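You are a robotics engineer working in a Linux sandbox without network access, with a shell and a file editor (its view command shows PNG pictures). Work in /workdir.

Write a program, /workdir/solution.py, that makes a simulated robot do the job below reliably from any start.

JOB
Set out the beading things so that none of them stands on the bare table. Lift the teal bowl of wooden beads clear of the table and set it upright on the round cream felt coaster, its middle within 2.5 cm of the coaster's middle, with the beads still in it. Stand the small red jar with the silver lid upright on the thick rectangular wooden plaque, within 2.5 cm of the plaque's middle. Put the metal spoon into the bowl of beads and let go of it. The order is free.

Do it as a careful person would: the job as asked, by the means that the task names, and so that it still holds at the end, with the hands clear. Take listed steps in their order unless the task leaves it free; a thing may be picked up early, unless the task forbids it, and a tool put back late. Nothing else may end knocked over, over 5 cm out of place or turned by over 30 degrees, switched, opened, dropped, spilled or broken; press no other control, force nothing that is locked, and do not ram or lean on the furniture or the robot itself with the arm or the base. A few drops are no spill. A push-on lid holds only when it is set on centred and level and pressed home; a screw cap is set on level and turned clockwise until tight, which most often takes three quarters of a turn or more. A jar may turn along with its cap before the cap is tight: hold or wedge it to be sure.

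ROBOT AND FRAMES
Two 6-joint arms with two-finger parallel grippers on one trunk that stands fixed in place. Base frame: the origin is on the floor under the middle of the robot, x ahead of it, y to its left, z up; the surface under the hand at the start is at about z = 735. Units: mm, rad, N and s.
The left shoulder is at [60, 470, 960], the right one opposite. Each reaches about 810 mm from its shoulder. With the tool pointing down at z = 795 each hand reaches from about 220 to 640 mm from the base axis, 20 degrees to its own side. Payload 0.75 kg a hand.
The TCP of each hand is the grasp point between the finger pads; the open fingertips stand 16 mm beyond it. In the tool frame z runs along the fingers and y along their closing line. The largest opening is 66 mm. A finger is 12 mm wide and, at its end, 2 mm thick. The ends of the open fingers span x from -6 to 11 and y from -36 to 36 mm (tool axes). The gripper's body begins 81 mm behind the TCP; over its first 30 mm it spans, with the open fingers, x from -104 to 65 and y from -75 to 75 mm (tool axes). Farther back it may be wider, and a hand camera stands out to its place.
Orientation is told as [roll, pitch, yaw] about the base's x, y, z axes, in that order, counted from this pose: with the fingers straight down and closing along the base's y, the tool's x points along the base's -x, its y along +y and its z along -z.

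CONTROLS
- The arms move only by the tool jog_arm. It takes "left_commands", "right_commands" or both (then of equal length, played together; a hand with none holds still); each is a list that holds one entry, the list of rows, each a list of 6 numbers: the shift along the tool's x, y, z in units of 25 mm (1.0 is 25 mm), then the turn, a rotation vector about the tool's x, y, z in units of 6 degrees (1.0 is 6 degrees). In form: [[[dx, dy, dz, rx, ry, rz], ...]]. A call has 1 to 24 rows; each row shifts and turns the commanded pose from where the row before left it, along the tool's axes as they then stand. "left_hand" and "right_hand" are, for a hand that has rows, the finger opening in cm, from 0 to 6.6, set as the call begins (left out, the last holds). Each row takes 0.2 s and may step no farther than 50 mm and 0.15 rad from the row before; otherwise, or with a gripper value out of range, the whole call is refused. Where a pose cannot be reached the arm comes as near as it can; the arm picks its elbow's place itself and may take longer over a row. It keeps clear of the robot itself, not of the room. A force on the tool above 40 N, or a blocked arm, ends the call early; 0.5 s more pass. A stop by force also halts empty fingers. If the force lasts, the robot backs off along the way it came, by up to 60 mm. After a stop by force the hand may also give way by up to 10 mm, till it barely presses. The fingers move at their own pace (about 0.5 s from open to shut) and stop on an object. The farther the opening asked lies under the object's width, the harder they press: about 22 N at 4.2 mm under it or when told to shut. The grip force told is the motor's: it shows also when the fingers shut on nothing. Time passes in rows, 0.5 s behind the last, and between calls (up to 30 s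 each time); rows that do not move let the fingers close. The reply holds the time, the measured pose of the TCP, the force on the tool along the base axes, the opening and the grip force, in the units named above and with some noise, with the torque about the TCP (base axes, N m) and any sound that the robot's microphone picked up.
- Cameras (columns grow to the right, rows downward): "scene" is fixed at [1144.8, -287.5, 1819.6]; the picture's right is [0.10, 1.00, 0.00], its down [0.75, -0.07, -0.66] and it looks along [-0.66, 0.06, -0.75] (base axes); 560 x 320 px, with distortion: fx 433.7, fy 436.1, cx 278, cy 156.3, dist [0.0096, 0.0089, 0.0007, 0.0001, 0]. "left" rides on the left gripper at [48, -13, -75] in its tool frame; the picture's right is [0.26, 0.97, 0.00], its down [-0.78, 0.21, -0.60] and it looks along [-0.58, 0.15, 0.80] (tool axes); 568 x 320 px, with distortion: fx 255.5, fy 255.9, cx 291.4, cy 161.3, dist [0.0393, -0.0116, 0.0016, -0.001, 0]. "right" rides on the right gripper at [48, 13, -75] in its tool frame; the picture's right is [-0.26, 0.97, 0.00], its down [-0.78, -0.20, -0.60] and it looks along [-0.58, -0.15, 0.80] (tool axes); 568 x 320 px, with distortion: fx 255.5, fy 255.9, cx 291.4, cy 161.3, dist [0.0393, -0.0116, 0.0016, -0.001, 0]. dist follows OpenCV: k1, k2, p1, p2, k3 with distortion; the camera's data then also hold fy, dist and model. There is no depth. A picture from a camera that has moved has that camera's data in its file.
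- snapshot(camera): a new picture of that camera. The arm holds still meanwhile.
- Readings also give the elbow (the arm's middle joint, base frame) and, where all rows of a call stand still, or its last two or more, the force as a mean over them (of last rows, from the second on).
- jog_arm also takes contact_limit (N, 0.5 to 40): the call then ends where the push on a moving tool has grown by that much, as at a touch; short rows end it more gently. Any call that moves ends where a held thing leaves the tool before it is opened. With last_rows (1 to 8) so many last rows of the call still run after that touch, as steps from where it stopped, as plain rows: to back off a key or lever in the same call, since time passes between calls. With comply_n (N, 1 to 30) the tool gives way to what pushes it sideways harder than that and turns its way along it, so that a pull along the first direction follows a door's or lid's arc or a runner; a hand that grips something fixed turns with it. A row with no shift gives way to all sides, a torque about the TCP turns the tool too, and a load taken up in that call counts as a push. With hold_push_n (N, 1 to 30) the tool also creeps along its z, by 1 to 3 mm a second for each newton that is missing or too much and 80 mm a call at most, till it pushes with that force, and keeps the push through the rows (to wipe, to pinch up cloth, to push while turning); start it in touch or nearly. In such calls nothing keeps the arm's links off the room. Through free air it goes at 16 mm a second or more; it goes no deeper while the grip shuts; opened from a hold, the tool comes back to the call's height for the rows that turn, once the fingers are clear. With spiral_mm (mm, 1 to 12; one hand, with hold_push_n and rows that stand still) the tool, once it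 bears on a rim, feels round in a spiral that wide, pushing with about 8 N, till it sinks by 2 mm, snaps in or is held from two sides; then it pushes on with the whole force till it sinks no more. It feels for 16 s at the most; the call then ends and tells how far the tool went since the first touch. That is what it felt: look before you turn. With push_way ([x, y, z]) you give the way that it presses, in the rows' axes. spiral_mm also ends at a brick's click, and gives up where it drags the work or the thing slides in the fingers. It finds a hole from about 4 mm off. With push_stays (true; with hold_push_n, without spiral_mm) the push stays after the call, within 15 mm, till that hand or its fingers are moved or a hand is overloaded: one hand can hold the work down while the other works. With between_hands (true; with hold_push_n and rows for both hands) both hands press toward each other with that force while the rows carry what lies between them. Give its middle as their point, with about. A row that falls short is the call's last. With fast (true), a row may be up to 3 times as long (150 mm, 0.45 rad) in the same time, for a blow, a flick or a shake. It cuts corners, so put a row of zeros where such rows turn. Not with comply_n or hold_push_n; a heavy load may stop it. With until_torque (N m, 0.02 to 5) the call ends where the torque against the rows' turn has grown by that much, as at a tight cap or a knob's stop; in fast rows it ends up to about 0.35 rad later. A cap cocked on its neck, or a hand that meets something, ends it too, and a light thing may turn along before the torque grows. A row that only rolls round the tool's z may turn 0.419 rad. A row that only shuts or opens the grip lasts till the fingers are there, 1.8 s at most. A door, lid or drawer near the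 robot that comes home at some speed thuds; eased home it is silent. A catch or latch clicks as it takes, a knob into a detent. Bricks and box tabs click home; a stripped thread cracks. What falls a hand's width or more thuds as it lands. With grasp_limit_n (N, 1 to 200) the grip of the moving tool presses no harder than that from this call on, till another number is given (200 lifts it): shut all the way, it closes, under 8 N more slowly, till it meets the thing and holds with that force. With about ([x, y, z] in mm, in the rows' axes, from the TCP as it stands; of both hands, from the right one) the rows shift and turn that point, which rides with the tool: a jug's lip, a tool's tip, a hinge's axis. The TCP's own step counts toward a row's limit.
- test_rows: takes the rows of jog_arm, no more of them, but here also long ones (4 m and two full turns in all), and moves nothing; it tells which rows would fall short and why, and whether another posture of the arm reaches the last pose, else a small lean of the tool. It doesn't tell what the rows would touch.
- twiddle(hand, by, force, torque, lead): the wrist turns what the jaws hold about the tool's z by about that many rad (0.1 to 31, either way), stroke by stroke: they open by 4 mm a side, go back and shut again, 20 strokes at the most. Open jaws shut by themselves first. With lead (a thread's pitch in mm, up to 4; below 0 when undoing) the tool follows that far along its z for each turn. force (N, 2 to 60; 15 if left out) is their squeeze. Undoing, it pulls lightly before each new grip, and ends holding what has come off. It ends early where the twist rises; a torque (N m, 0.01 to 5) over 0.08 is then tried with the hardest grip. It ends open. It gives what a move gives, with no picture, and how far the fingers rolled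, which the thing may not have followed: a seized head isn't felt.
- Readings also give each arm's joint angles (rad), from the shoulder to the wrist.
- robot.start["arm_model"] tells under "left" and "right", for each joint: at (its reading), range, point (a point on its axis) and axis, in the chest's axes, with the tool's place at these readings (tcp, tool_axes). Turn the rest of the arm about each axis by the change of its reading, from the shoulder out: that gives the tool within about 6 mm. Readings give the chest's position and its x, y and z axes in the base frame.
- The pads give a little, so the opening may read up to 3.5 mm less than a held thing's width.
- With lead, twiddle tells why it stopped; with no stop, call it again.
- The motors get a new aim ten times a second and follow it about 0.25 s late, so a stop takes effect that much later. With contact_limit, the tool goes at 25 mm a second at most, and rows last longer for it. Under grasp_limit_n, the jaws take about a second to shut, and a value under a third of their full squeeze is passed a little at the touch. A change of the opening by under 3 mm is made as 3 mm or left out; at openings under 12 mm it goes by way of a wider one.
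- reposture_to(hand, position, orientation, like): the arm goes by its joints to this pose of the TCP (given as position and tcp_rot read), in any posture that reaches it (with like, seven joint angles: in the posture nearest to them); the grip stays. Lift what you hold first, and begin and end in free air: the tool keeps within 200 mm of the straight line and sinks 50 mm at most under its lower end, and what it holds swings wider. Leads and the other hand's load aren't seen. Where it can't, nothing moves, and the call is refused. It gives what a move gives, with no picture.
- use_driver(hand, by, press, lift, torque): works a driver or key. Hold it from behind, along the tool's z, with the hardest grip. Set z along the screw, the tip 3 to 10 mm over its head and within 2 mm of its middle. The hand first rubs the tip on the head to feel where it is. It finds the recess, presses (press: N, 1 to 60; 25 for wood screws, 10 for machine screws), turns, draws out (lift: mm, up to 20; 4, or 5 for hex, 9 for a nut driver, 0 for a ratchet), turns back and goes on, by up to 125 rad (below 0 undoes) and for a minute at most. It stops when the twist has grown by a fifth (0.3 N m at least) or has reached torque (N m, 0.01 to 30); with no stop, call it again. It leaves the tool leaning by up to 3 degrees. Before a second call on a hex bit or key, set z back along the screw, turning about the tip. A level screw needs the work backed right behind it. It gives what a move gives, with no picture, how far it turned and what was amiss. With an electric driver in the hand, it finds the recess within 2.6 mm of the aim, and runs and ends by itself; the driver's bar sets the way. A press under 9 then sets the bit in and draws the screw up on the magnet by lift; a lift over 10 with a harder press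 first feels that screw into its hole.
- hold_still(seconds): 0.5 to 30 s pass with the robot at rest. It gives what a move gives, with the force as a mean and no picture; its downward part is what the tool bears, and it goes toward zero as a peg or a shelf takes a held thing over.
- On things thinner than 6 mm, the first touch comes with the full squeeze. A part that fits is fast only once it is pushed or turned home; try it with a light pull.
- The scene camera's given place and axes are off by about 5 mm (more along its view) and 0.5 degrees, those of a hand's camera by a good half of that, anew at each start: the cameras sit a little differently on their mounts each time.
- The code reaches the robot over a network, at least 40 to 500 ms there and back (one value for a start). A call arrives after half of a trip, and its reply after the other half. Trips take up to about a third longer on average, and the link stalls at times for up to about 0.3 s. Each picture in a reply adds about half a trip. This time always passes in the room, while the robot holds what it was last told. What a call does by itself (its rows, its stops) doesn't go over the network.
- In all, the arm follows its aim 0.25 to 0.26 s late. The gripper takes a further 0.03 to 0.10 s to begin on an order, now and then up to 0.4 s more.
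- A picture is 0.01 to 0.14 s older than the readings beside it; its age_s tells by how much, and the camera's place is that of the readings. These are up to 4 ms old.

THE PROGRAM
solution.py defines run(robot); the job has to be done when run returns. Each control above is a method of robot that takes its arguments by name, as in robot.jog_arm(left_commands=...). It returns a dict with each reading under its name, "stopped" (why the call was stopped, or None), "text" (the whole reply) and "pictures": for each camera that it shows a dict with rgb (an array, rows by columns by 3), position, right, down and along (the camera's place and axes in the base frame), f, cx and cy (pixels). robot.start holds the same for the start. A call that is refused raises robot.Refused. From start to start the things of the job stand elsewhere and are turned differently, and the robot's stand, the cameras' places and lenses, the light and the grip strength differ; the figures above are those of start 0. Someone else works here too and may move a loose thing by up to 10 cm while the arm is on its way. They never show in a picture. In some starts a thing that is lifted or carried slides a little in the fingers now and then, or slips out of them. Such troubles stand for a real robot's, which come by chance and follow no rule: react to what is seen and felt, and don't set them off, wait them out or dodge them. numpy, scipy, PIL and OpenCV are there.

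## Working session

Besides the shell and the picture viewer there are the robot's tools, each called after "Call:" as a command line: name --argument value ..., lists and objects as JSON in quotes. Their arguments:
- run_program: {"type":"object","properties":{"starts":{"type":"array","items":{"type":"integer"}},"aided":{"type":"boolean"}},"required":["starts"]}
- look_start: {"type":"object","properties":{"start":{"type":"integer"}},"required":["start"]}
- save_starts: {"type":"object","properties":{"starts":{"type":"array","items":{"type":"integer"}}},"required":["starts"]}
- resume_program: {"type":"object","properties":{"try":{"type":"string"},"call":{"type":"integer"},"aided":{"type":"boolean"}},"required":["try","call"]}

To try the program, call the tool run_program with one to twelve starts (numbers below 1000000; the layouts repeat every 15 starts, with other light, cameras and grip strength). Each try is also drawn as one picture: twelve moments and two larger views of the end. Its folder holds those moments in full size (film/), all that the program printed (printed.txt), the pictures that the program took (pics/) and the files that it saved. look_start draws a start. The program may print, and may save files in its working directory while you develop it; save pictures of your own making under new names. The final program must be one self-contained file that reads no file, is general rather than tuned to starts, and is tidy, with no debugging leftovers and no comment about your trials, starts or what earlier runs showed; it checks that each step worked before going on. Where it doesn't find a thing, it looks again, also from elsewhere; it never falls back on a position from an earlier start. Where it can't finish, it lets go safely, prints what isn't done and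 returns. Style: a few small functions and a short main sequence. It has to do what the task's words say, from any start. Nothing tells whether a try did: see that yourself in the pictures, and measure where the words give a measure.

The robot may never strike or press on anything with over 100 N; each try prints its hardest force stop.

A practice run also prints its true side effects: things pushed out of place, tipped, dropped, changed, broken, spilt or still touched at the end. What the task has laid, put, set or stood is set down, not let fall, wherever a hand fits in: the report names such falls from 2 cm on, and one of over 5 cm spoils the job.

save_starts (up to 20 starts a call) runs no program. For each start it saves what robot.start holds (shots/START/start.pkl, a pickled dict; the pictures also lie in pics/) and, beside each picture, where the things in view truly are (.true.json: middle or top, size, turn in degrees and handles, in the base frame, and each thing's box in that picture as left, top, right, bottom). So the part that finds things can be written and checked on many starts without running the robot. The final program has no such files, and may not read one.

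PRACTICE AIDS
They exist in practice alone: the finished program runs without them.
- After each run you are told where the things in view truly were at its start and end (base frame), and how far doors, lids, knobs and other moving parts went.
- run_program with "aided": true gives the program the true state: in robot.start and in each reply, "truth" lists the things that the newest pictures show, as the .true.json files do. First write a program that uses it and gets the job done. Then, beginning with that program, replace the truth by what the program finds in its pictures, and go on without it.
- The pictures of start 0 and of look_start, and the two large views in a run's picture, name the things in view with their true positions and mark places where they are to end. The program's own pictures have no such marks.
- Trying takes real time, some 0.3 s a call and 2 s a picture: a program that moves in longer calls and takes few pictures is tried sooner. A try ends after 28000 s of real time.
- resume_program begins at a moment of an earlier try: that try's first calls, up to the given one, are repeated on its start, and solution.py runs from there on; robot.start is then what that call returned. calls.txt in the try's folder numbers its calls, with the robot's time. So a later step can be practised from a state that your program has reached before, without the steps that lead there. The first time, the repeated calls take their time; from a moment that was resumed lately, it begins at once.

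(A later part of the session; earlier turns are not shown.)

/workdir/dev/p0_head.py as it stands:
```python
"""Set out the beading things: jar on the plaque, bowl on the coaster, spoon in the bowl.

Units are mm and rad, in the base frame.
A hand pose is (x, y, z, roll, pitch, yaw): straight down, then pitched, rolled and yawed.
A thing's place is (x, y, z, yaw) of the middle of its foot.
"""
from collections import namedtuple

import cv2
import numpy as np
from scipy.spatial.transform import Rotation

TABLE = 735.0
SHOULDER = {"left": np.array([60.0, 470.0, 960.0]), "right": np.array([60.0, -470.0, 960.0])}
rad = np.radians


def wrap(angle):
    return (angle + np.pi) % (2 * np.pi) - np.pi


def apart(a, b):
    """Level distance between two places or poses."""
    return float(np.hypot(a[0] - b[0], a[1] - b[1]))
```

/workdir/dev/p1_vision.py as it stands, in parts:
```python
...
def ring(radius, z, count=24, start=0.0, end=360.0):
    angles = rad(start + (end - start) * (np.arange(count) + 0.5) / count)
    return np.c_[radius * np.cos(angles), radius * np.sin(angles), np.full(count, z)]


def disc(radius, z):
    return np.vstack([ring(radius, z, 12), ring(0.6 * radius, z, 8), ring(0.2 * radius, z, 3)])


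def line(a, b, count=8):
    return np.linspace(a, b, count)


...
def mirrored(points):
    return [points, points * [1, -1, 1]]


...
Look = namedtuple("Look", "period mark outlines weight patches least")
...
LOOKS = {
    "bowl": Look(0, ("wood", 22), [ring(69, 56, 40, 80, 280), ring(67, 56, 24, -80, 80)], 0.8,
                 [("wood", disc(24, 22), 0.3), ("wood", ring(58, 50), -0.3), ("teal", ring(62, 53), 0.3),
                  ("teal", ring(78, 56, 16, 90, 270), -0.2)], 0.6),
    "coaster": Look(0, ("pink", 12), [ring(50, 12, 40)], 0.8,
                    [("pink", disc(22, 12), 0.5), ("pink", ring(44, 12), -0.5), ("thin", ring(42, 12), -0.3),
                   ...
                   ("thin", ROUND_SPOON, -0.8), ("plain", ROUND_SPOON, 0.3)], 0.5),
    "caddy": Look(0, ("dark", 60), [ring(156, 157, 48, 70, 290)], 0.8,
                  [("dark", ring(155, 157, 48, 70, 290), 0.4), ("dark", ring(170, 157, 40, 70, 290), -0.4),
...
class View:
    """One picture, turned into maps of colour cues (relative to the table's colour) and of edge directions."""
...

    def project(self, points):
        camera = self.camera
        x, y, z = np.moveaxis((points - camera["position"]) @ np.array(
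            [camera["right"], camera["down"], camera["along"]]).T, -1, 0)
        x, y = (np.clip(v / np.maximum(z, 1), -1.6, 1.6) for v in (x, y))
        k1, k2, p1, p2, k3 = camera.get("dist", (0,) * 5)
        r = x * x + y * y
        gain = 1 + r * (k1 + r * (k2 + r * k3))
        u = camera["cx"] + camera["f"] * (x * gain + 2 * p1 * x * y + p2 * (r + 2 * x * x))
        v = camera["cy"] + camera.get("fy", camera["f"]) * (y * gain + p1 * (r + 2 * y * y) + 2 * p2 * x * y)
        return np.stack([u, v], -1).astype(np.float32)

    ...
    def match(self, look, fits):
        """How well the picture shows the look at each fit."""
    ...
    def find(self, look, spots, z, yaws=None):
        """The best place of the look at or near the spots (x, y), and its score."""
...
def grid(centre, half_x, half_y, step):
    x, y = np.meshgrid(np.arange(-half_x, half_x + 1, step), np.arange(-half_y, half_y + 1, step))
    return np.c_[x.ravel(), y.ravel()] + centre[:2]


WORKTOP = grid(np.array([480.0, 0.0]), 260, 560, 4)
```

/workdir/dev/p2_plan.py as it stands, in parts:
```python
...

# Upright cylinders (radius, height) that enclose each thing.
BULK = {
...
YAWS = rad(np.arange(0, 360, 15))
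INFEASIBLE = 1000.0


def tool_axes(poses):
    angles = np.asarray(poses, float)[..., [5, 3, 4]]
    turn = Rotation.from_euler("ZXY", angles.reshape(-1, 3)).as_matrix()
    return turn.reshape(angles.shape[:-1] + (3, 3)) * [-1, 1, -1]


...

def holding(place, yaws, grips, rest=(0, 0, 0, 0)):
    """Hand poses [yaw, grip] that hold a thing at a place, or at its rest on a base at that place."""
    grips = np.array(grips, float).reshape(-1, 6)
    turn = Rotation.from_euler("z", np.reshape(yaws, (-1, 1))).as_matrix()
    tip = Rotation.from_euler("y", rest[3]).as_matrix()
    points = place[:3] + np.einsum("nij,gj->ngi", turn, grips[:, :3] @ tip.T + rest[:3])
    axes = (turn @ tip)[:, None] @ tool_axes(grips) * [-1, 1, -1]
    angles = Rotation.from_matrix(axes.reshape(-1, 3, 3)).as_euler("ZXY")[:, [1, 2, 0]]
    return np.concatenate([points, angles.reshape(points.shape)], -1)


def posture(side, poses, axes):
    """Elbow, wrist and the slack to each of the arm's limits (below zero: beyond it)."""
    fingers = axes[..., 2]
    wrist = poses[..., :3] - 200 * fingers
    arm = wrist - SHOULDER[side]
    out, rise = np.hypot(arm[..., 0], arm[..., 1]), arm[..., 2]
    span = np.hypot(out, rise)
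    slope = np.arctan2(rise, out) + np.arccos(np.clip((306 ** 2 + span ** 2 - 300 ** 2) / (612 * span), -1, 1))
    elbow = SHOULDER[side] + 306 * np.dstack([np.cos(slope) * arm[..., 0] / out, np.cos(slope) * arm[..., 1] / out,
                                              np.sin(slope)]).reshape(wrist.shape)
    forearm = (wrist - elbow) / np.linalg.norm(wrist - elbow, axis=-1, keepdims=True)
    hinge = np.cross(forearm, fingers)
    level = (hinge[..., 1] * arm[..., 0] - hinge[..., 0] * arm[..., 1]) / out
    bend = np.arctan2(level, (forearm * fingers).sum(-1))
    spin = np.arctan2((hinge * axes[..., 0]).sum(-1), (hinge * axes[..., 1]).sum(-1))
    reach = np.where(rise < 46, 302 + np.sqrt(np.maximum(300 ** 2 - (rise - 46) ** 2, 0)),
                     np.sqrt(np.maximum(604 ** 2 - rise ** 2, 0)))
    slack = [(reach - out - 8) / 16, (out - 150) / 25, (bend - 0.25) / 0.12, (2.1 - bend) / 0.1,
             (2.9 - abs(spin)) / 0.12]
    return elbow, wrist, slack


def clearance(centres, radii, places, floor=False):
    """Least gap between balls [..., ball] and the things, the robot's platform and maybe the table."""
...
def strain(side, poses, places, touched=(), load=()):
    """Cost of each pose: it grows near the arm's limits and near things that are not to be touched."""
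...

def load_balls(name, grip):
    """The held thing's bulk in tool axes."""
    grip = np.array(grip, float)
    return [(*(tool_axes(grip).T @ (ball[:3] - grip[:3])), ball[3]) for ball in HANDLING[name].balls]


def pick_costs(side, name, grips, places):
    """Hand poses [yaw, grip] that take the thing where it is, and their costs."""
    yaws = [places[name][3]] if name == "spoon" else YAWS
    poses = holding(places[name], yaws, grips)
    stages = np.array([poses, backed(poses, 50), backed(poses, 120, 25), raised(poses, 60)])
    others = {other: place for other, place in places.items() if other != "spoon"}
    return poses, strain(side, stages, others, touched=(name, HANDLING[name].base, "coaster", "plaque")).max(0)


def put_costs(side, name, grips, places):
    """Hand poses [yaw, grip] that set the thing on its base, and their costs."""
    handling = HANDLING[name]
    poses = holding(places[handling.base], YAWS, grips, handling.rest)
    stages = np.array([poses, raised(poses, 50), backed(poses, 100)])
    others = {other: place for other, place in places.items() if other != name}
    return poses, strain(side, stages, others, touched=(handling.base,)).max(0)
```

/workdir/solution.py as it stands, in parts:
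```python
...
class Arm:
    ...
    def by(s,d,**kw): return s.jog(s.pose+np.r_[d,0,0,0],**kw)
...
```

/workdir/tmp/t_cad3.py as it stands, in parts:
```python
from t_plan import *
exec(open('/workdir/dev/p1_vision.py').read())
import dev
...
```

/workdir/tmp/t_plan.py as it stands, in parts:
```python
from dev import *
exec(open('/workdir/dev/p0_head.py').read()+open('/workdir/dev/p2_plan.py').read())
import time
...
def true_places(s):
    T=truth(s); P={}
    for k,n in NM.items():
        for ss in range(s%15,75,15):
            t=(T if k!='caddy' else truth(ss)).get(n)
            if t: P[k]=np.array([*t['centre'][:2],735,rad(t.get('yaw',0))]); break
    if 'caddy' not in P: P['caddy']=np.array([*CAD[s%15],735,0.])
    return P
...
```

```bash
cd /workdir; python - <<'E'
p='dev/p2_plan.py'; s=open(p).read()
a=s.index('# Upright cylinders'); b=s.index('YAWS = ')
s=s[:a]+'''# Upright cylinders (radius, height) that enclose each thing. "handle" is the spoon's end on the bowl's rim.
BULK = {
    "jar": [(27, 66)], "bowl": [(70, 56)], "coaster": [(50, 12)], "plaque": [(72, 16)], "spoon": [(70, 14)],
    "handle": [(28, 82)], "caddy": [(160, 162), (145, 225), (50, 385)],
}
# Balls (x, y, z, radius) that enclose the hand, in tool axes.
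FINGERS = [(0, s * y, z, r) for s in (-1, 1) for y, z, r in ((30, -5, 10), (40, -35, 17), (50, -65, 22))]
BODY = ([(x, y, -101, 22) for x in (-15, 15) for y in (-55, 0, 55)]
        + [(48, 0, -90, 27), (-50, 0, -105, 32), (-80, 0, -110, 32), (0, 0, -150, 42), (0, 0, -200, 48)])


def tool_axes(poses):
    angles = np.asarray(poses, float)[..., [5, 3, 4]]
    turn = Rotation.from_euler("ZXY", angles.reshape(-1, 3)).as_matrix()
    return turn.reshape(angles.shape[:-1] + (3, 3)) * [-1, 1, -1]


def shifted(poses, shift):
    return poses + np.concatenate([shift, np.zeros_like(shift)], -1)


def raised(poses, height):
    return shifted(poses, np.array([0.0, 0.0, height]))


def backed(poses, distance, aside=0.0):
    """The poses drawn back along the fingers, and aside toward the hand camera."""
    return shifted(poses, tool_axes(poses) @ [aside, 0.0, -distance])


# How each thing is handled. grips: hand poses in the thing's own axes, each with a handicap;
# rest: its (x, y, z, tip) on its base; balls: its bulk in its own axes; opening and held: finger widths.
Handling = namedtuple("Handling", "base grips rest balls opening held")
HANDLING = {
    "jar": Handling(
        "plaque",
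        [(backed(np.array([0, 0, 55, 0, p, 0]), -15), (p + 0.2) ** 2 * 8) for p in rad([0, -10, -17, -24, -31])],
        (0, 0, 16, 0), [(0, 0, 22, 30), (0, 0, 45, 30)], 66, (42, 56)),
    "bowl": Handling(
        "coaster",
        [((0, -s * 64, 43, s * rad(16), p, 0), p ** 2 * 12) for s in (-1, 1) for p in rad([-24, -12, 0, 12, 24])],
        (0, 0, 12, 0), [(42 * np.cos(a), 42 * np.sin(a), 32, 32) for a in rad(np.arange(0, 360, 45))], 50, (1.5, 9)),
    "spoon": Handling(
        "bowl",
        [(backed(np.array([x, 0, 0, r, p, y]), 16), r ** 2 * 25 + p ** 2 * 4 + abs(x + 18) / 25 + y / 6)
         for x in (-30, -18, -6, 6) for r in rad(np.arange(-32, 33, 8))
         for p in rad(np.arange(-45, 46, 9)) for y in (0, np.pi)],
        (-25, 0, 38, rad(22)), [(x, 0, 10, 14) for x in (-58, -20, 20, 56)], 30, (2.5, 12)),
}
'''+s[b:]
a=s.index('def tool_axes',s.index('INFEASIBLE = ')); b=s.index('def holding')
s=s[:a]+s[b:]
a=s.index('def load_balls')
s=s[:a]+'''def load_balls(name, grip):
    """The held thing's bulk in tool axes."""
    grip = np.array(grip, float)
    return [(*(tool_axes(grip).T @ (ball[:3] - grip[:3])), ball[3]) for ball in HANDLING[name].balls]


def without(places, *names):
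    return {name: place for name, place in places.items() if name not in names}


def pick_costs(side, name, grips, places):
    """The yaws at which the thing can be taken, and the cost [yaw, grip] of that."""
    yaws = places[name][3:] if name == "spoon" else YAWS
    poses = holding(places[name], yaws, grips)
    stages = np.array([poses, backed(poses, 50), backed(poses, 110, 25), raised(poses, CARRY)])
    return yaws, strain(side, stages, places, touched=(name, "coaster", "plaque")).max(0)


def put_costs(side, name, grips, places, spot=None):
    """The cost [yaw, grip] of setting the thing on its base, or at a spot on the table."""
    base = HANDLING[name].base
    poses = holding(places[base], YAWS, grips, HANDLING[name].rest) if spot is None else holding(spot, YAWS, grips)
    stages = np.array([poses, raised(poses, CARRY), backed(poses, 90)])
    return strain(side, stages, without(places, name, "handle"), touched=(base,) * (spot is None)).max(0)


def choose(name, places, spots=(None,)):
    """The cheapest way to bring the thing to its base, or else to one of the spots."""
    grips, handicaps = (np.array(column) for column in zip(*HANDLING[name].grips))
    plans = []
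    for side in SHOULDER:
        yaws, picks = pick_costs(side, name, grips, places)
        fit = np.argsort(picks.min(0) + handicaps)[:120 // len(spots) + 8]
        for spot in spots:
            puts = put_costs(side, name, grips[fit], places, spot)
            costs = (picks.min(0) + handicaps)[fit] + puts.min(0)
            best = costs.argmin()
            further = 0 if spot is None else apart(spot, places[HANDLING[name].base]) / 30
            plans.append(Plan(costs[best] + further, name, side, grips[fit[best]], yaws[picks[:, fit[best]].argmin()],
                              YAWS[puts[:, best].argmin()], spot))
    return min(plans, key=lambda plan: plan.cost)


def polar(side, pose):
    """A pose as seen from the shoulder: bearing, distance, height, two leans and the twist."""
    x, y = pose[:2] - SHOULDER[side][:2]
    bearing = np.arctan2(y, x)
    turn = Rotation.from_euler("ZXY", [pose[5] - bearing, pose[3], pose[4]])
    return np.r_[bearing, np.hypot(x, y), pose[2], turn.as_euler("XYZ")]


def between(side, start, goal, count, detour=(0, 0, 0)):
    """Poses from start to goal that swing round the shoulder, with a detour in bearing, distance and height."""
    share = np.linspace(0, 1, count + 1)[:, None]
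    path = (1 - share) * polar(side, start) + share * polar(side, goal)
    bearing, distance, z = (path[:, :3] + np.minimum(1, 4 * np.minimum(share, 1 - share)) * detour).T
    yaw, roll, pitch = Rotation.from_euler("XYZ", path[:, 3:]).as_euler("ZXY").T
    x, y = SHOULDER[side][:2]
    return np.c_[x + distance * np.cos(bearing), y + distance * np.sin(bearing), z, roll, pitch, yaw + bearing]


def route(side, start, goal, places, load=()):
    """The easiest free path. A load is kept low, so that it cannot fall far."""
    detours = np.array([(swing, out, up) for swing in (0, -0.25, 0.25) for out in (0, -50, 50, -100, 100, -160)
                        for up in (0, 20, 45, 90, 140)])
    paths = np.array([between(side, start, goal, 16, detour) for detour in detours])
    costs = strain(side, paths[:, 1:-1], places, load=load)
    return paths[(costs.max(1) + costs.mean(1) + abs(detours) @ [6, 0.015, 0.15 if load else 0.01]).argmin()]


'''
s=s.replace("INFEASIBLE = 1000.0\n","""INFEASIBLE = 1000.0
CARRY = 42.0
Plan = namedtuple("Plan", "cost name side grip pick_yaw put_yaw spot")
""")
open(p,'w').write(s)

p='dev/p1_vision.py'; s=open(p).read()
s=s.replace('''    def project(self, points):''','''    def blank(self, place, cylinders):
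        """Wipes out what a thing covers, so that nothing else is found there."""
        cover = np.zeros(self.edges.shape[:2], np.uint8)
        for radius, height in cylinders:
            points = self.project(np.vstack([ring(radius + 5, 0), ring(radius + 5, height)]) + place[:3])
            cv2.fillConvexPoly(cover, cv2.convexHull(points.astype(np.int32)), 1)
        for image in (self.edges, *self.cues.values()):
            image[cover > 0] = 0

    def project(self, points):''')
s=s.replace('''    "caddy": Look(''','''    "handle": Look(2 * np.pi, ("teal", 50), mirrored(line((-45, 3, 52), (-88, 4.2, 68), 12)), 0.6,
                   [("thin", line((-45, 0, 52), (-88, 0, 68), 12), 0.5),
                    ("thin", np.vstack(mirrored(line((-45, 14, 52), (-88, 14, 68), 12))), -0.5)], 0.4),
    "bare table": Look(0, None, [ring(60, 0)], 0.0, [("plain", disc(100, 0), 1), ("thin", disc(100, 0), -1)], 0.75),
    "caddy": Look(''')
open(p,'w').write(s)
E
cat > dev/p3_job.py <<'E'
# ---------------------------------------------------------------- acting

class Trouble(Exception):
    """A step did not go as planned: look again and start it anew."""


class Arm:
    def __init__(self, robot, side):
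        self.robot, self.side, self.reading = robot, side, robot.start
        self.home = np.r_[330.0, SHOULDER[side][1] * 0.95, 1070, 0, rad(-25), 0]

    @property
    def pose(self):
        yaw, roll, pitch = Rotation.from_euler("xyz", self.reading[self.side + "_tcp_rot"]).as_euler("ZXY")
        return np.r_[self.reading[self.side + "_position"], roll, pitch, yaw]

    def holds(self, name):
        low, high = HANDLING[name].held
        return low < self.reading[self.side + "_grip_width"] < high and self.reading[self.side + "_grip_force"] > 8

    def jog(self, rows, **options):
        self.reading = self.robot.jog_arm(**{self.side + "_commands": [np.asarray(rows, float).tolist()]}, **options)
        if self.reading["stopped"]:
            raise Trouble(self.reading["stopped"])

    def grip(self, opening):
        self.jog(np.zeros((4, 6)), **{self.side + "_hand": opening / 10})

    def follow(self, path, pace=20):
        """Runs through the poses, at up to pace mm a row."""
        poses = [self.pose]
        for goal in path:
            change = polar(self.side, goal) - polar(self.side, poses[-1])
            count = max(np.linalg.norm((goal - poses[-1])[:3]) / pace, (abs(change[0]) + abs(change[3:]).sum()) / 0.13)
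            poses.extend(between(self.side, poses[-1], goal, int(count) + 1)[1:])
        axes = tool_axes(poses)
        back = axes[:-1].transpose(0, 2, 1)
        rows = np.hstack([np.einsum("nij,nj->ni", back, np.diff(poses, axis=0)[:, :3]) / 25,
                          Rotation.from_matrix(back @ axes[1:]).as_rotvec() / rad(6)])
        for part in np.array_split(rows, (len(rows) + 23) // 24):
            self.jog(part)

    def move(self, goal, within=3.0, pace=12):
        """Goes to a near pose, and makes up for what the joints' friction swallows."""
        for _ in range(4):
            if np.linalg.norm((goal - self.pose)[:3]) < within:
                return
            self.follow([goal], pace)
        if np.linalg.norm((goal - self.pose)[:3]) > within + 8:
            raise Trouble("the hand did not arrive")

    def travel(self, goal, places, load=(), within=8.0):
        if np.linalg.norm((goal - self.pose)[:3]) > within:
            self.follow(route(self.side, self.pose, goal, places, load)[1:], 20 if load else 35)
            self.move(goal, within)

    def lower(self, goal, beyond):
        """Steps down over the goal till the hand stops following, or is that far beyond it."""
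        heights = [self.pose[2]]
        while heights[-1] > goal[2] - beyond:
            self.follow([np.r_[goal[:2], heights[-1] - 3, goal[3:]]])
            heights.append(self.pose[2])
            under_way = heights[0] - heights[-1] > 4 or len(heights) > 8
            if under_way and len(heights) > 2 and heights[-3] - heights[-1] < 2.5:
                break
        log("lower", np.round(np.array(heights) - goal[2], 1))  # DEV

    def view(self):
        picture = self.robot.snapshot(camera=self.side)["pictures"][self.side]
        return View(picture, backed(self.pose, -16)[:3])

    def sight(self, name, place, reach):
        """The thing's place as the hand's camera shows it, within reach of where it is expected."""
        look = LOOKS[name]
        yaws = place[3] + rad(np.arange(-12, 13, 4)) if look.period else None
        found, score = self.view().find(look, grid(place, reach, reach, 3), place[2], yaws)
        log("sight", name, found, round(score, 2))  # DEV
        if score < look.least:
            raise Trouble(f"the {name} is not where it was")
        return np.r_[found[:2], place[2], found[3] if look.period else place[3]]


class Room:
    """Where the things are, as far as the cameras have shown."""

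    def __init__(self, robot):
        self.robot, self.places, self.scores, self.scene = robot, {}, {}, None
        self.arms = {side: Arm(robot, side) for side in SHOULDER}

    def search(self, view, name, spots):
        """The best place of a thing in a view, on the table or on its base."""
        others = [place for other, place in self.places.items() if other not in (name, "handle")
                  and {name, other} not in ({"jar", "plaque"}, {"bowl", "coaster"})]
        for place in others:
            spots = spots[np.hypot(*(spots - place[:2]).T) > 45]
        place, score = view.find(LOOKS[name], spots, TABLE)
        base = self.places.get(HANDLING[name].base) if name in ("jar", "bowl") else None
        if place is not None and base is not None and apart(place, base) < 55:
            place, score = view.find(LOOKS[name], grid(place, 24, 24, 4), TABLE + HANDLING[name].rest[2])
        log("search", name, place, round(score, 2))  # DEV
        return place, score

    def note(self, view, names):
        """Finds unknown things in the view, and follows known ones where they show nearly as well as before."""
        moved = False
        for name in names:
            known = self.places.get(name)
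            place, score = self.search(view, name, WORKTOP if known is None else grid(known, 128, 128, 4))
            if score > max(LOOKS[name].least, 0 if known is None else 0.75 * self.scores[name]):
                self.places[name] = place
                self.scores.setdefault(name, score)
                moved |= known is not None and apart(place, known) > 12
            if name == "caddy" and name in self.places:
                view.blank(self.places[name], BULK[name])
        return moved

    def glance(self, *names):
        """Takes a scene picture. True if one of the things has moved."""
        self.scene = View(self.robot.snapshot(camera="scene")["pictures"]["scene"])
        if "caddy" in self.places and "caddy" not in names:
            self.scene.blank(self.places["caddy"], BULK["caddy"])
        return self.note(self.scene, names)

    def park(self):
        for arm in self.arms.values():
            arm.travel(arm.home, self.places, within=25)

    def survey(self):
        """With the hands out of the way, looks for all things: from the scene camera, then from the hands."""
        self.park()
        self.glance(*THINGS)
        for side, turn in (("left", 0), ("right", 0), ("left", -0.7), ("right", 0.7)):
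            missing = [name for name in THINGS if name not in self.places]
            if missing:
                arm = self.arms[side]
                arm.follow([arm.home + [0, 0, 0, 0, 0, turn]])
                self.note(arm.view(), missing)

    def free_spots(self, name):
        """Places on the bare table, well away from the other things."""
        spots = grid(np.array([450.0, 0.0]), 150, 400, 50)
        spots = np.c_[spots, np.full(len(spots), TABLE), np.zeros((len(spots), 3))]
        bare = self.scene.match(LOOKS["bare table"], spots) > LOOKS["bare table"].least
        return spots[bare & (clearance(spots[:, None, :3], 85, without(self.places, name)) > 0), :4]


THINGS = ["caddy", "plaque", "jar", "bowl", "coaster", "spoon"]


def put_pose(plan, places):
    if plan.spot is not None:
        return holding(plan.spot, plan.put_yaw, plan.grip)[0, 0]
    handling = HANDLING[plan.name]
    return holding(places[handling.base], plan.put_yaw, plan.grip, handling.rest)[0, 0]


def measure_base(room, arm, plan):
    """Looks at the base from close by. Returns how far the hand's view of it differs from the room's."""
    base = HANDLING[plan.name].base
    arm.travel(backed(put_pose(plan, room.places), 55, 25), room.places)
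    return (arm.sight(base, room.places[base], 48) - room.places[base]) * [1, 1, 0, 0]


def take(room, arm, plan, shift):
    """Closes in on the thing under the hand's camera, grips it and lifts it."""
    name, place = plan.name, room.places[plan.name] + shift

    def pose():
        return holding(place, place[3] if name == "spoon" else plan.pick_yaw, plan.grip)[0, 0]

    arm.travel(backed(pose(), 110, 25), room.places)
    if room.glance(HANDLING[name].base, name):
        raise Trouble("something has moved")
    place = arm.sight(name, place, 48)
    arm.move(backed(pose(), 58 if name == "jar" else 45))
    place = arm.sight(name, place, 18)
    arm.grip(HANDLING[name].opening)
    if name == "spoon":
        arm.move(raised(pose(), 16))
        arm.lower(pose(), 12)
        arm.grip(14)
        arm.lower(pose(), 12)
    else:
        arm.move(pose())
    log("grasp", name, pose(), arm.pose - pose())  # DEV
    arm.grip(0)
    if not arm.holds(name):
        raise Trouble(f"the {name} is not in the fingers")
    arm.move(raised(pose(), CARRY))


def deliver(room, arm, plan, shift):
    """Carries the held thing over its goal and sets it down."""
    name, base = plan.name, HANDLING[plan.name].base
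    others = without(room.places, name, "handle")
    for _ in range(3):
        pose = shifted(put_pose(plan, room.places), shift[:3])
        arm.travel(raised(pose, 30), others, load_balls(name, plan.grip), within=4)
        if not room.glance(base):
            break
    if not arm.holds(name):
        raise Trouble(f"the {name} has slipped out")
    arm.lower(pose, 3 if name == "spoon" and plan.spot is None else 12)
    log("put", name, pose, arm.pose - pose)  # DEV


def let_go(arm, name):
    arm.grip(HANDLING[name].opening)
    arm.move(backed(arm.pose, 90), within=15)
    arm.grip(66)


def transfer(room, name):
    plan = choose(name, room.places)
    if plan.cost > INFEASIBLE:
        plan = choose(name, room.places, room.free_spots(name))
    log("plan", plan)  # DEV
    if plan.cost > INFEASIBLE:
        raise Trouble(f"the {name} is out of reach")
    arm = room.arms[plan.side]
    shift = measure_base(room, arm, plan) if plan.spot is None else np.zeros(4)
    try:
        take(room, arm, plan, shift)
        deliver(room, arm, plan, shift)
    finally:
        room.places.pop(name)
        let_go(arm, name)
    arm.view()  # DEV


def run(robot):
    room = Room(robot)
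    room.note(View(robot.start["pictures"]["scene"]), THINGS[:1])
    todo = ["jar", "bowl", "spoon"]
    for _ in range(9):
        try:
            room.survey()
            if not todo:
                break
            transfer(room, todo[0])
            todo.pop(0)
            if not todo:
                THINGS.remove("spoon")
        except Trouble as trouble:
            print("Trying again:", trouble)
E
cat > dev/p9_dev.py <<'E'


# ---- development hooks
import json, time as _time
_LOG, _TRUTH, _PICS = [], {}, []
_NM = {'wood bead bowl': 'bowl', 'bead jar': 'jar', 'wool coaster': 'coaster', 'wooden plaque': 'plaque', 'bead spoon': 'spoon', 'turning tool caddy basket': 'caddy'}
np.set_printoptions(precision=2, suppress=True, linewidth=250)


def log(*words):
    extra = ''
    if words[0] in ('sight', 'search') and words[2] is not None and words[1] in _TRUTH:
        t = _TRUTH[words[1]]
        extra = f" err {np.round(words[2][:2] - t['centre'][:2], 1)} z {words[2][2] - t.get('foot_top_z', [735])[0]:.1f} tyaw {t.get('yaw')}"
    print(*words, extra)


class _Proxy:
    def __init__(self, robot):
        self._robot, self.start, self.Refused, self.n, self.last = robot, robot.start, robot.Refused, 0, robot.start
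        self._see(robot.start)

    def _see(self, reply):
        for t in reply.get('truth') or []:
            if t['name'] in _NM:
                n = _NM[t['name']]
                old = _TRUTH.get(n)
                _TRUTH[n] = t
        return reply

    def snapshot(self, camera):
        self.n += 1
        reply = self._see(self._robot.snapshot(camera=camera))
        _PICS.append(dict(n=self.n, camera=camera, truth=dict(_TRUTH), seen=[_NM[t['name']] for t in reply.get('truth') or [] if t['name'] in _NM],
                          reading={k: v for k, v in self.last.items() if k.endswith(('position', 'tcp_rot', 'width', 'grip_force'))}))
        print(f"#{self.n} snap {camera}", {k: (*[int(x) for x in v['centre']], v.get('tilt')) for k, v in _TRUTH.items() if k != 'caddy'} if camera == 'scene' else '')
        return reply

    def jog_arm(self, **kw):
        self.n += 1
        reply = self.last = self._see(self._robot.jog_arm(**kw))
        s = 'left' if 'left_commands' in kw else 'right'
        held = ''
        if reply[s + '_grip_force'] > 8:
            p = np.array(reply[s + '_position'])
            near = min((k for k in ('jar', 'bowl', 'spoon') if k in _TRUTH), key=lambda k: np.linalg.norm(_TRUTH[k]['centre'] - p), default=None)
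            if near:
                R = Rotation.from_euler('xyz', reply[s + '_tcp_rot']).as_matrix() * [-1, 1, -1]
                held = f"HELD {near} {np.round(R.T @ (_TRUTH[near]['centre'] - p))} tilt {_TRUTH[near].get('tilt')}"
        sound = [f'{k}={v}' for k, v in reply.items() if 'sound' in k or 'hear' in k]
        print(f"  #{self.n} {s[0]} t{reply['clock']} n{len(kw[s + '_commands'][0])}", reply[s + '_position'], np.degrees(reply[s + '_tcp_rot']).round().astype(int),
              'F', reply[s + '_wrist_force'], 'w', reply[s + '_grip_width'], reply[s + '_grip_force'], held, *sound, 'STOP ' + reply['stopped'] if reply['stopped'] else '')
        return reply


_run = run


def run(robot):
    try:
        _run(_Proxy(robot))
    finally:
        json.dump(_PICS, open('pics.json', 'w'), default=lambda o: np.asarray(o).tolist())
    print('\n' * 1500)
E
cat > dev/build.py <<'E'
import sys
final = len(sys.argv) > 1
s = ''.join(open(f'/workdir/dev/{p}.py').read() for p in ('p0_head', 'p1_vision', 'p2_plan', 'p3_job'))
if final: s = ''.join(l for l in s.splitlines(True) if not l.rstrip().endswith('# DEV'))
else: s += open('/workdir/dev/p9_dev.py').read()
open('/workdir/solution.py', 'w').write(s)
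print(len(s.splitlines()), 'lines')
E
python dev/build.py; cd tmp; cat > t_plan2.py <<'E'
from t_plan import true_places
import time
exec(open('/workdir/solution.py').read())
for side in SHOULDER:
    h=np.r_[330.0, SHOULDER[side][1] * 0.95, 1070, 0, rad(-25), 0]; print(posture(side,h,tool_axes(h))[2])
for s in range(15):
    P=true_places(s); t=time.time(); out=[]
    for n in ('jar','bowl','spoon'):
        p=choose(n,P)
        if p.cost>1000:
            spots = grid(np.array([450.0, 0.0]), 150, 400, 50); spots = np.c_[spots, np.full(len(spots), TABLE), np.zeros((len(spots), 1))]
            p=choose(n,P,spots[clearance(spots[:, None, :3], 85, without(P, n)) > 0])
        out.append(f"{n} {p.side[0]} {p.cost:5.1f} x{p.grip[0]:3.0f} {np.degrees(p.grip[3:]).round().astype(int)} {np.degrees(p.pick_yaw):4.0f} {np.degrees(p.put_yaw):4.0f} {'' if p.spot is None else p.spot[:2]}")
        P[n]=P[HANDLING[n].base]+[0,0,HANDLING[n].rest[2],0]
    print(s,' | '.join(out),round(time.time()-t,1))
E
OMP_NUM_THREADS=1 python t_plan2.py
```

```text
723 lines
[np.float64(20.885922822258014), np.float64(1.4783661892981603), np.float64(7.586880196208074), np.float64(9.395743764550312), np.float64(23.021361075601927)]
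[np.float64(20.885922822258014), np.float64(1.4783661892981603), np.float64(7.586880196208074), np.float64(9.395743764550312), np.float64(23.021361075601927)]
0 jar r   0.9 x  4 [  0 -17   0]  315   15  | bowl r   0.3 x  0 [16  0  0]  345   30  | spoon r   1.8 x-30 [8 0 0]  -96  345  0.2
1 jar r   0.6 x  3 [  0 -10   0]  315   90  | bowl r   0.3 x  0 [-16   0   0]  180   30  | spoon r   3.6 x-25 [  8 -27   0]    5  120  0.2
2 jar r   0.6 x  3 [  0 -10   0]  300   90  | bowl r   0.3 x  0 [16  0  0]  345   15  | spoon r   5.0 x-23 [-16 -18   0]  106  285  0.2
3 jar r   6.7 x  8 [  0 -31   0]  270   45  | bowl r   0.3 x  0 [16  0  0]  345   15  | spoon l  11.5 x 11 [  8 -18 180]  148  105  0.2
4 jar r   0.8 x  4 [  0 -17   0]  285   30  | bowl r   0.2 x  0 [16  0  0]   15   60  | spoon l  20.4 x 13 [24 27  0] -131  135  0.2
5 jar r   1.2 x  6 [  0 -24   0]  210   90  | bowl r   0.2 x  0 [16  0  0]   45   15  | spoon r  12.7 x 13 [16 27  0]  -85  105  0.2
6 jar r   2.6 x  8 [  0 -31   0]   90   45  | bowl l   0.3 x  0 [16  0  0]  270  180  | spoon l   6.1 x-33 [ 16   9 180]   66   15  0.2
7 jar r   0.8 x  4 [  0 -17   0]  120   30  | bowl l   0.3 x  0 [-16   0   0]  345   30  | spoon r  13.4 x 15 [  8 -36 180] -151  270 [ 400. -250.] 0.7
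8 jar r   0.8 x  4 [  0 -17   0]   90   45  | bowl r   0.3 x  0 [16  0  0]  330   15  | spoon l   7.1 x 11 [ 0 18  0]  156  135  0.2
9 jar r   1.1 x  4 [  0 -17   0]   60   30  | bowl l   1.2 x  0 [-16   0   0]  345   30  | spoon l   8.2 x  9 [16  9  0] -138  150  0.2
10 jar r   1.4 x  6 [  0 -24   0]  105   30  | bowl r   0.4 x  0 [16  0  0]  345   15  | spoon r  12.4 x-37 [-24 -27   0]  103  255  0.2
11 jar r   0.7 x  4 [  0 -17   0]  285   45  | bowl l   0.4 x  0 [-16   0   0]  135   15  | spoon l  10.0 x -6 [ 24   0 180]   77   45  0.2
12 jar r   1.0 x  4 [  0 -17   0]  270   30  | bowl r   0.2 x  0 [-16   0   0]  165   15  | spoon r   3.2 x-35 [ -8 -18   0]   83  255  0.2
13 jar r   2.5 x  8 [  0 -31   0]  120   45  | bowl l   0.2 x  0 [16  0  0]   15  165  | spoon l   2.9 x  9 [0 9 0]  -99   60  0.2
14 jar r   1.2 x  4 [  0 -17   0]  285   30  | bowl r   0.5 x  0 [16  0  0]   15   60  | spoon l  18.7 x 17 [  0 -45 180]  139  150 [450. -50.] 0.6
```

```bash
cd /workdir; python - <<'E'
p='dev/p2_plan.py'; s=open(p).read()
s=s.replace('''    slack = [(reach - out - 8) / 16, (out - 150) / 25, (bend - 0.25) / 0.12, (2.1 - bend) / 0.1,
             (2.9 - abs(spin)) / 0.12]''','''    slack = [(reach - out - 8) / 16, (out - 150) / 25, (bend - 0.25) / 0.12, (2.1 - bend) / 0.1,
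             np.minimum((2.9 - abs(spin)) / 0.12, 4.5 - abs(spin))]''')
open(p,'w').write(s)
E
python dev/build.py; cd tmp; OMP_NUM_THREADS=1 python t_plan2.py | cut -c1-170
```

```text
723 lines
[np.float64(20.885922822258014), np.float64(1.4783661892981603), np.float64(7.586880196208074), np.float64(9.395743764550312), np.float64(4.362563329072231)]
[np.float64(20.885922822258014), np.float64(1.4783661892981603), np.float64(7.586880196208074), np.float64(9.395743764550312), np.float64(4.362563329072231)]
0 jar r   1.1 x  4 [  0 -17   0]    0   15  | bowl r   0.7 x  0 [16  0  0]  345    0  | spoon r   2.1 x-21 [ -8   9 180]  -96  195  0.2
1 jar r   0.9 x  3 [  0 -10   0]   15  315  | bowl r   0.5 x  0 [16  0  0]   15   15  | spoon r   3.8 x-25 [  8 -27   0]    5   15  0.2
2 jar r   0.8 x  4 [  0 -17   0]   15    0  | bowl r   0.5 x  0 [16  0  0]    0   15  | spoon r   5.5 x-23 [-16 -18   0]  106  105  0.2
3 jar r   7.3 x  8 [  0 -31   0]  270   45  | bowl r   0.5 x  0 [16  0  0]   15   45  | spoon l  11.7 x 11 [  8 -18 180]  148  105  0.2
4 jar r   0.9 x  4 [  0 -17   0]   15   15  | bowl r   0.4 x  0 [16  0  0]   45    0  | spoon l  21.1 x 13 [24 27  0] -131  135  0.2
5 jar r   1.6 x  0 [0 0 0]  255    0  | bowl r   0.4 x  0 [16  0  0]   45  345  | spoon r  13.2 x 13 [16 27  0]  -85  105  0.2
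6 jar r   3.0 x  8 [  0 -31   0]  315   45  | bowl l   0.6 x  0 [16  0  0]  270  195  | spoon l   6.5 x-33 [ 16   9 180]   66   15  0.2
7 jar r   1.0 x  4 [  0 -17   0]   45   15  | bowl l   0.6 x  0 [16  0  0]  300  225  | spoon r  13.9 x 15 [  8 -36 180] -151  285 [ 350. -250.] 0.6
8 jar r   0.9 x  4 [  0 -17   0]   30   30  | bowl r   0.5 x  0 [16  0  0]   15   30  | spoon l   8.0 x 11 [ 0 18  0]  156  135  0.2
9 jar r   1.3 x  4 [  0 -17   0]   15   30  | bowl l   1.6 x  0 [16  0  0]  345  210  | spoon l   9.0 x  9 [16  9  0] -138  150  0.2
10 jar r   1.9 x  6 [  0 -24   0]   90   30  | bowl r   0.5 x  0 [16  0  0]   15   45  | spoon r  12.9 x-37 [ 24  27 180]  103  180  0.2
11 jar r   0.9 x  4 [  0 -17   0]   15   15  | bowl l   0.8 x  0 [16  0  0]  270  195  | spoon l  10.3 x -6 [ 24   0 180]   77   60  0.2
12 jar r   1.5 x  4 [  0 -17   0]  270    0  | bowl r   0.5 x  0 [-16   0   0]  135   15  | spoon r   3.7 x-35 [ -8 -18   0]   83   75  0.2
13 jar r   2.9 x  8 [  0 -31   0]  330   45  | bowl l   0.9 x  0 [-16   0   0]  345  345  | spoon l   3.5 x  9 [0 9 0]  -99   60  0.2
14 jar r   1.3 x  4 [  0 -17   0]   30   30  | bowl r   0.8 x  0 [16  0  0]   15   60  | spoon l  18.9 x 17 [  0 -45 180]  139  150 [450. -50.] 0.6
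```

Call:
run_program --starts '[0,1,2]' --aided true

```text
start 0: the program ran to its end; ended at 227 s after 140 calls; force stops 0; side effects: none; picture: runs/009_start0/film.png
truly, at the start (base frame, mm): wood bead bowl middle [299.0, -23.0, 763.0], turned 97.0 degrees; wool coaster middle [448.0, -294.0, 741.0], turned 2.0 degrees; bead jar middle [460.0, -418.0, 768.0], turned 44.0 degrees; wooden plaque middle [547.0, -147.0, 743.0], turned -171.0 degrees; bead spoon middle [424.0, -110.0, 742.0], turned -96.0 degrees; black caddy cup middle [537.0, 197.0, 827.0], turned -90.0 degrees; felt pen middle [535.0, 282.0, 860.0], turned -90.0 degrees; felt pen middle [587.0, 273.0, 860.0], turned -90.0 degrees; black caddy cup middle [643.0, 168.0, 827.0], turned -90.0 degrees; turning tool caddy basket middle [604.0, 236.0, 804.0], turned to -0.0 degrees (shut 0.0, open 360.0); felt pen middle [544.0, 334.0, 860.0], turned -90.0 degrees; felt pen middle [641.0, 253.0, 860.0], turned -90.0 degrees; black caddy cup middle [565.0, 303.0, 827.0], turned -90.0 degrees; felt pen middle [596.0, 324.0, 860.0], turned -90.0 degrees; felt pen middle [693.0, 244.0, 860.0], turned -90.0 degrees; felt pen middle [651.0, 305.0, 860.0], turned -90.0 degrees
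truly, at the end (base frame, mm): wood bead bowl middle [454.0, -301.0, 775.0], turned 109.0 degrees; wool coaster middle [448.0, -293.0, 741.0], turned 2.0 degrees; bead jar middle [558.0, -147.0, 784.0], turned 64.0 degrees; wooden plaque middle [547.0, -147.0, 743.0], turned -171.0 degrees; bead spoon middle [471.0, -304.0, 790.0], turned -178.0 degrees; felt pen middle [544.0, 334.0, 860.0], turned -90.0 degrees; felt pen middle [535.0, 282.0, 860.0], turned -90.0 degrees; felt pen middle [596.0, 324.0, 860.0], turned -90.0 degrees; black caddy cup middle [565.0, 303.0, 827.0], turned -90.0 degrees; felt pen middle [587.0, 273.0, 860.0], turned -90.0 degrees; felt pen middle [651.0, 305.0, 860.0], turned -90.0 degrees; black caddy cup middle [537.0, 197.0, 827.0], turned -90.0 degrees; felt pen middle [641.0, 253.0, 860.0], turned -90.0 degrees; turning tool caddy basket middle [604.0, 236.0, 804.0], turned to -0.0 degrees (shut 0.0, open 360.0)
truly, parts that move: turning tool caddy basket turns from 0 (shut) to 360 (open) degrees: -0 at the start, -0 to -0 on the way, -0 at the end
 -2.1, -0.5] w 29.8 0.1  
  #135 r t218.3 n8 [471.2, -304.8, 869.2] [ -1 -10   0] F [10.4, 3.3, -6.1] w 29.8 0.0  
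  #136 r t219.8 n3 [473.6, -302.5, 892.8] [  0 -13   0] F [5.9, 1.6, -6.9] w 29.8 0.0  
  #137 r t221.6 n4 [474.3, -302.1, 894.5] [  0 -13   0] F [6.4, 2.8, -4.3] w 65.8 0.0  
#138 snap right 
  #139 r t226.2 n16 [330.8, -445.8, 1075.6] [  1 -26   0] F [10.1, 4.6, 3.8] w 65.8 0.1  
#140 snap scene {'bowl': (454, -301, 775, 0), 'coaster': (448, -293, 741, 0), 'jar': (558, -147, 784, 0), 'plaque': (547, -147, 743, 0), 'spoon': (471, -304, 790, 23)}
search caddy [603.25 214.04 735.     0.18] 1.16  err [ -0.8 -22. ] z 0.0 tyaw None
search plaque [ 540.93 -162.58  735.      0.15] 1.03  err [ -6.1 -15.6] z 0.0 tyaw -171.0
search jar [ 551.12 -164.23  751.      0.07] 0.66  err [ -6.9 -17.2] z 0.0 tyaw 64.0
search bowl [ 448.27 -317.31  747.      0.36] 1.09  err [ -5.7 -16.3] z 0.0 tyaw 109.0
search coaster [ 526.25 -170.47  735.     -0.07] 0.48  err [ 78.3 122.5] z 0.0 tyaw 2.0

start 1: the program ran to its end; ended at 277 s after 165 calls; force stops 1, the hardest at 40 N; side effects: none; picture: runs/009_start1/film.png
truly, at the start (base frame, mm): wood bead bowl middle [326.0, 11.0, 763.0], turned -151.0 degrees; wool coaster middle [325.0, -173.0, 741.0], turned 108.0 degrees; bead jar middle [328.0, -291.0, 768.0], turned 145.0 degrees; wooden plaque middle [523.0, -280.0, 743.0], turned 125.0 degrees; bead spoon middle [568.0, -46.0, 742.0], turned 5.0 degrees; black caddy cup middle [537.0, 197.0, 827.0], turned -90.0 degrees; felt pen middle [535.0, 282.0, 860.0], turned -90.0 degrees; felt pen middle [587.0, 273.0, 860.0], turned -90.0 degrees; black caddy cup middle [643.0, 168.0, 827.0], turned -90.0 degrees; turning tool caddy basket middle [604.0, 236.0, 804.0], turned to -0.0 degrees (shut 0.0, open 360.0); felt pen middle [544.0, 334.0, 860.0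], turned -90.0 degrees; black caddy cup middle [565.0, 303.0, 827.0], turned -90.0 degrees; felt pen middle [641.0, 253.0, 860.0], turned -90.0 degrees; felt pen middle [596.0, 324.0, 860.0], turned -90.0 degrees; turning tool caddy middle [604.0, 236.0, 743.0], turned -90.0 degrees; felt pen middle [651.0, 305.0, 860.0], turned -90.0 degrees
truly, at the end (base frame, mm): wood bead bowl middle [320.0, -176.0, 775.0], turned -164.0 degrees; wool coaster middle [325.0, -172.0, 741.0], turned 108.0 degrees; bead jar middle [518.0, -280.0, 784.0], turned 88.0 degrees; wooden plaque middle [523.0, -280.0, 743.0], turned 126.0 degrees; bead spoon middle [292.0, -169.0, 791.0], turned -15.0 degrees; felt pen middle [544.0, 334.0, 860.0], turned -90.0 degrees; felt pen middle [535.0, 282.0, 860.0], turned -90.0 degrees; felt pen middle [596.0, 324.0, 860.0], turned -90.0 degrees; black caddy cup middle [565.0, 303.0, 827.0], turned -90.0 degrees; felt pen middle [587.0, 273.0, 860.0], turned -90.0 degrees; felt pen middle [651.0, 305.0, 860.0], turned -90.0 degrees; black caddy cup middle [537.0, 197.0, 827.0], turned -90.0 degrees; felt pen middle [641.0, 253.0, 860.0], turned -90.0 degrees; turning tool caddy basket middle [604.0, 236.0, 804.0], turned to -0.0 degrees (shut 0.0, open 360.0)
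truly, parts that move: turning tool caddy basket turns from 0 (shut) to 360 (open) degrees: -0 at the start, -0 to -0 on the way, -0 at the end
0.4, -10.0] w 29.6 0.0  
  #160 r t264.8 n2 [286.4, -183.7, 891.5] [  7   4 -18] F [0.3, 0.5, -9.2] w 29.6 0.0  
  #161 r t267.5 n4 [286.5, -183.7, 891.8] [  7   4 -18] F [2.3, 1.4, 0.1] w 65.6 0.1  
#162 snap right 
  #163 r t272.2 n16 [343.4, -316.2, 984.0] [ 13 -11 -11] F [12.4, 7.4, 0.6] w 65.6 0.1  
  #164 r t276.2 n16 [329.1, -447.9, 1065.8] [  3 -25  -1] F [2.9, 1.1, -8.0] w 65.6 0.0  
#165 snap scene {'bowl': (320, -176, 775, 0), 'coaster': (325, -172, 741, 0), 'jar': (518, -280, 784, 0), 'plaque': (523, -280, 743, 0), 'spoon': (292, -169, 791, 27)}
search caddy [598.32 237.59 735.     0.07] 0.92  err [-5.7  1.6] z 0.0 tyaw None
search plaque [ 510.81 -279.25  735.      2.17] 1.02  err [-12.2   0.7] z 0.0 tyaw 126.0
search jar [ 503.03 -281.88  751.      0.24] 0.82  err [-15.   -1.9] z 0.0 tyaw 88.0
search bowl [ 305.64 -174.06  747.     -0.02] 0.86  err [-14.4   1.9] z 0.0 tyaw -164.0
search coaster [ 245.59 -318.76  735.     -0.11] 0.27  err [ -79.4 -146.8] z 0.0 tyaw 108.0

start 2: the program ran to its end; ended at 204 s after 129 calls; force stops 0; side effects: bead spoon was let fall 3 cm into its place; picture: runs/009_start2/film.png
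truly, at the start (base frame, mm): wood bead bowl middle [348.0, 48.0, 763.0], turned -63.0 degrees; wool coaster middle [321.0, -213.0, 741.0], turned -146.0 degrees; bead jar middle [400.0, -335.0, 768.0], turned -38.0 degrees; wooden plaque middle [555.0, -266.0, 743.0], turned 100.0 degrees; bead spoon middle [521.0, -1.0, 742.0], turned 106.0 degrees; black caddy cup middle [537.0, 247.0, 827.0], turned -90.0 degrees; felt pen middle [535.0, 332.0, 860.0], turned -90.0 degrees; felt pen middle [587.0, 323.0, 860.0], turned -90.0 degrees; black caddy cup middle [643.0, 218.0, 827.0], turned -90.0 degrees; felt pen middle [544.0, 384.0, 860.0], turned -90.0 degrees; turning tool caddy basket middle [604.0, 286.0, 804.0], turned to -0.0 degrees (shut 0.0, open 360.0); felt pen middle [641.0, 303.0, 860.0], turned -90.0 degrees; black caddy cup middle [565.0, 353.0, 827.0], turned -90.0 degrees; felt pen middle [596.0, 374.0, 860.0], turned -90.0 degrees; felt pen middle [693.0, 294.0, 860.0], turned -90.0 degrees; felt pen middle [651.0, 355.0, 860.0], turned -90.0 degrees
truly, at the end (base frame, mm): wood bead bowl middle [317.0, -220.0, 775.0], turned -45.0 degrees; wool coaster middle [321.0, -212.0, 741.0], turned -146.0 degrees; bead jar middle [561.0, -271.0, 784.0], turned -57.0 degrees; wooden plaque middle [555.0, -266.0, 743.0], turned 100.0 degrees; bead spoon middle [315.0, -247.0, 791.0], turned 126.0 degrees; felt pen middle [544.0, 384.0, 860.0], turned -90.0 degrees; felt pen middle [535.0, 332.0, 860.0], turned -90.0 degrees; felt pen middle [596.0, 374.0, 860.0], turned -90.0 degrees; felt pen middle [587.0, 323.0, 860.0], turned -90.0 degrees; black caddy cup middle [565.0, 353.0, 827.0], turned -90.0 degrees; black caddy cup middle [537.0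, 247.0, 827.0], turned -90.0 degrees; felt pen middle [651.0, 355.0, 860.0], turned -90.0 degrees; felt pen middle [641.0, 303.0, 860.0], turned -90.0 degrees; turning tool caddy basket middle [604.0, 286.0, 804.0], turned to -0.0 degrees (shut 0.0, open 360.0); felt pen middle [703.0, 346.0, 860.0], turned -90.0 degrees; black caddy cup middle [672.0, 324.0, 827.0], turned -90.0 degrees
truly, parts that move: turning tool caddy basket turns from 0 (shut) to 360 (open) degrees: -0 at the start, -0 to -0 on the way, -0 at the end
reach
#129 snap scene {'bowl': (317, -220, 775, 0), 'coaster': (321, -212, 741, 0), 'jar': (561, -271, 784, 0), 'plaque': (555, -266, 743, 0), 'spoon': (315, -247, 791, 24)}
search caddy [607.21 265.79 735.     0.14] 1.05  err [  3.2 -20.2] z 0.0 tyaw None
search plaque [ 554.93 -277.11  735.      1.74] 0.97  err [ -0.1 -11.1] z 0.0 tyaw 100.0
search jar [ 560.34 -281.51  751.      0.21] 0.75  err [ -0.7 -10.5] z 0.0 tyaw -57.0
search bowl [ 316.27 -231.57  747.      0.15] 1.05  err [ -0.7 -11.6] z 0.0 tyaw -45.0
search coaster [ 245.41 -342.09  735.     -0.22] 0.26  err [ -75.6 -130.1] z 0.0 tyaw -146.0
search spoon [ 326.43 -179.73  735.      5.46] 0.81  err [11.4 67.3] z -21.0 tyaw 126.0
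plan Plan(cost=np.float64(1322.9934529038105), name='spoon', side='left', grip=array([-41.31,   6.  ,   9.59,  -0.56,  -0.79,   0.  ]), pick_yaw=np.float64(5.4604627952237275), put_yaw=np.float64(6.021385919380437), spot=array([ 400., -100.,  735.,    0.])) 
Trying again: the spoon is out of reach
```

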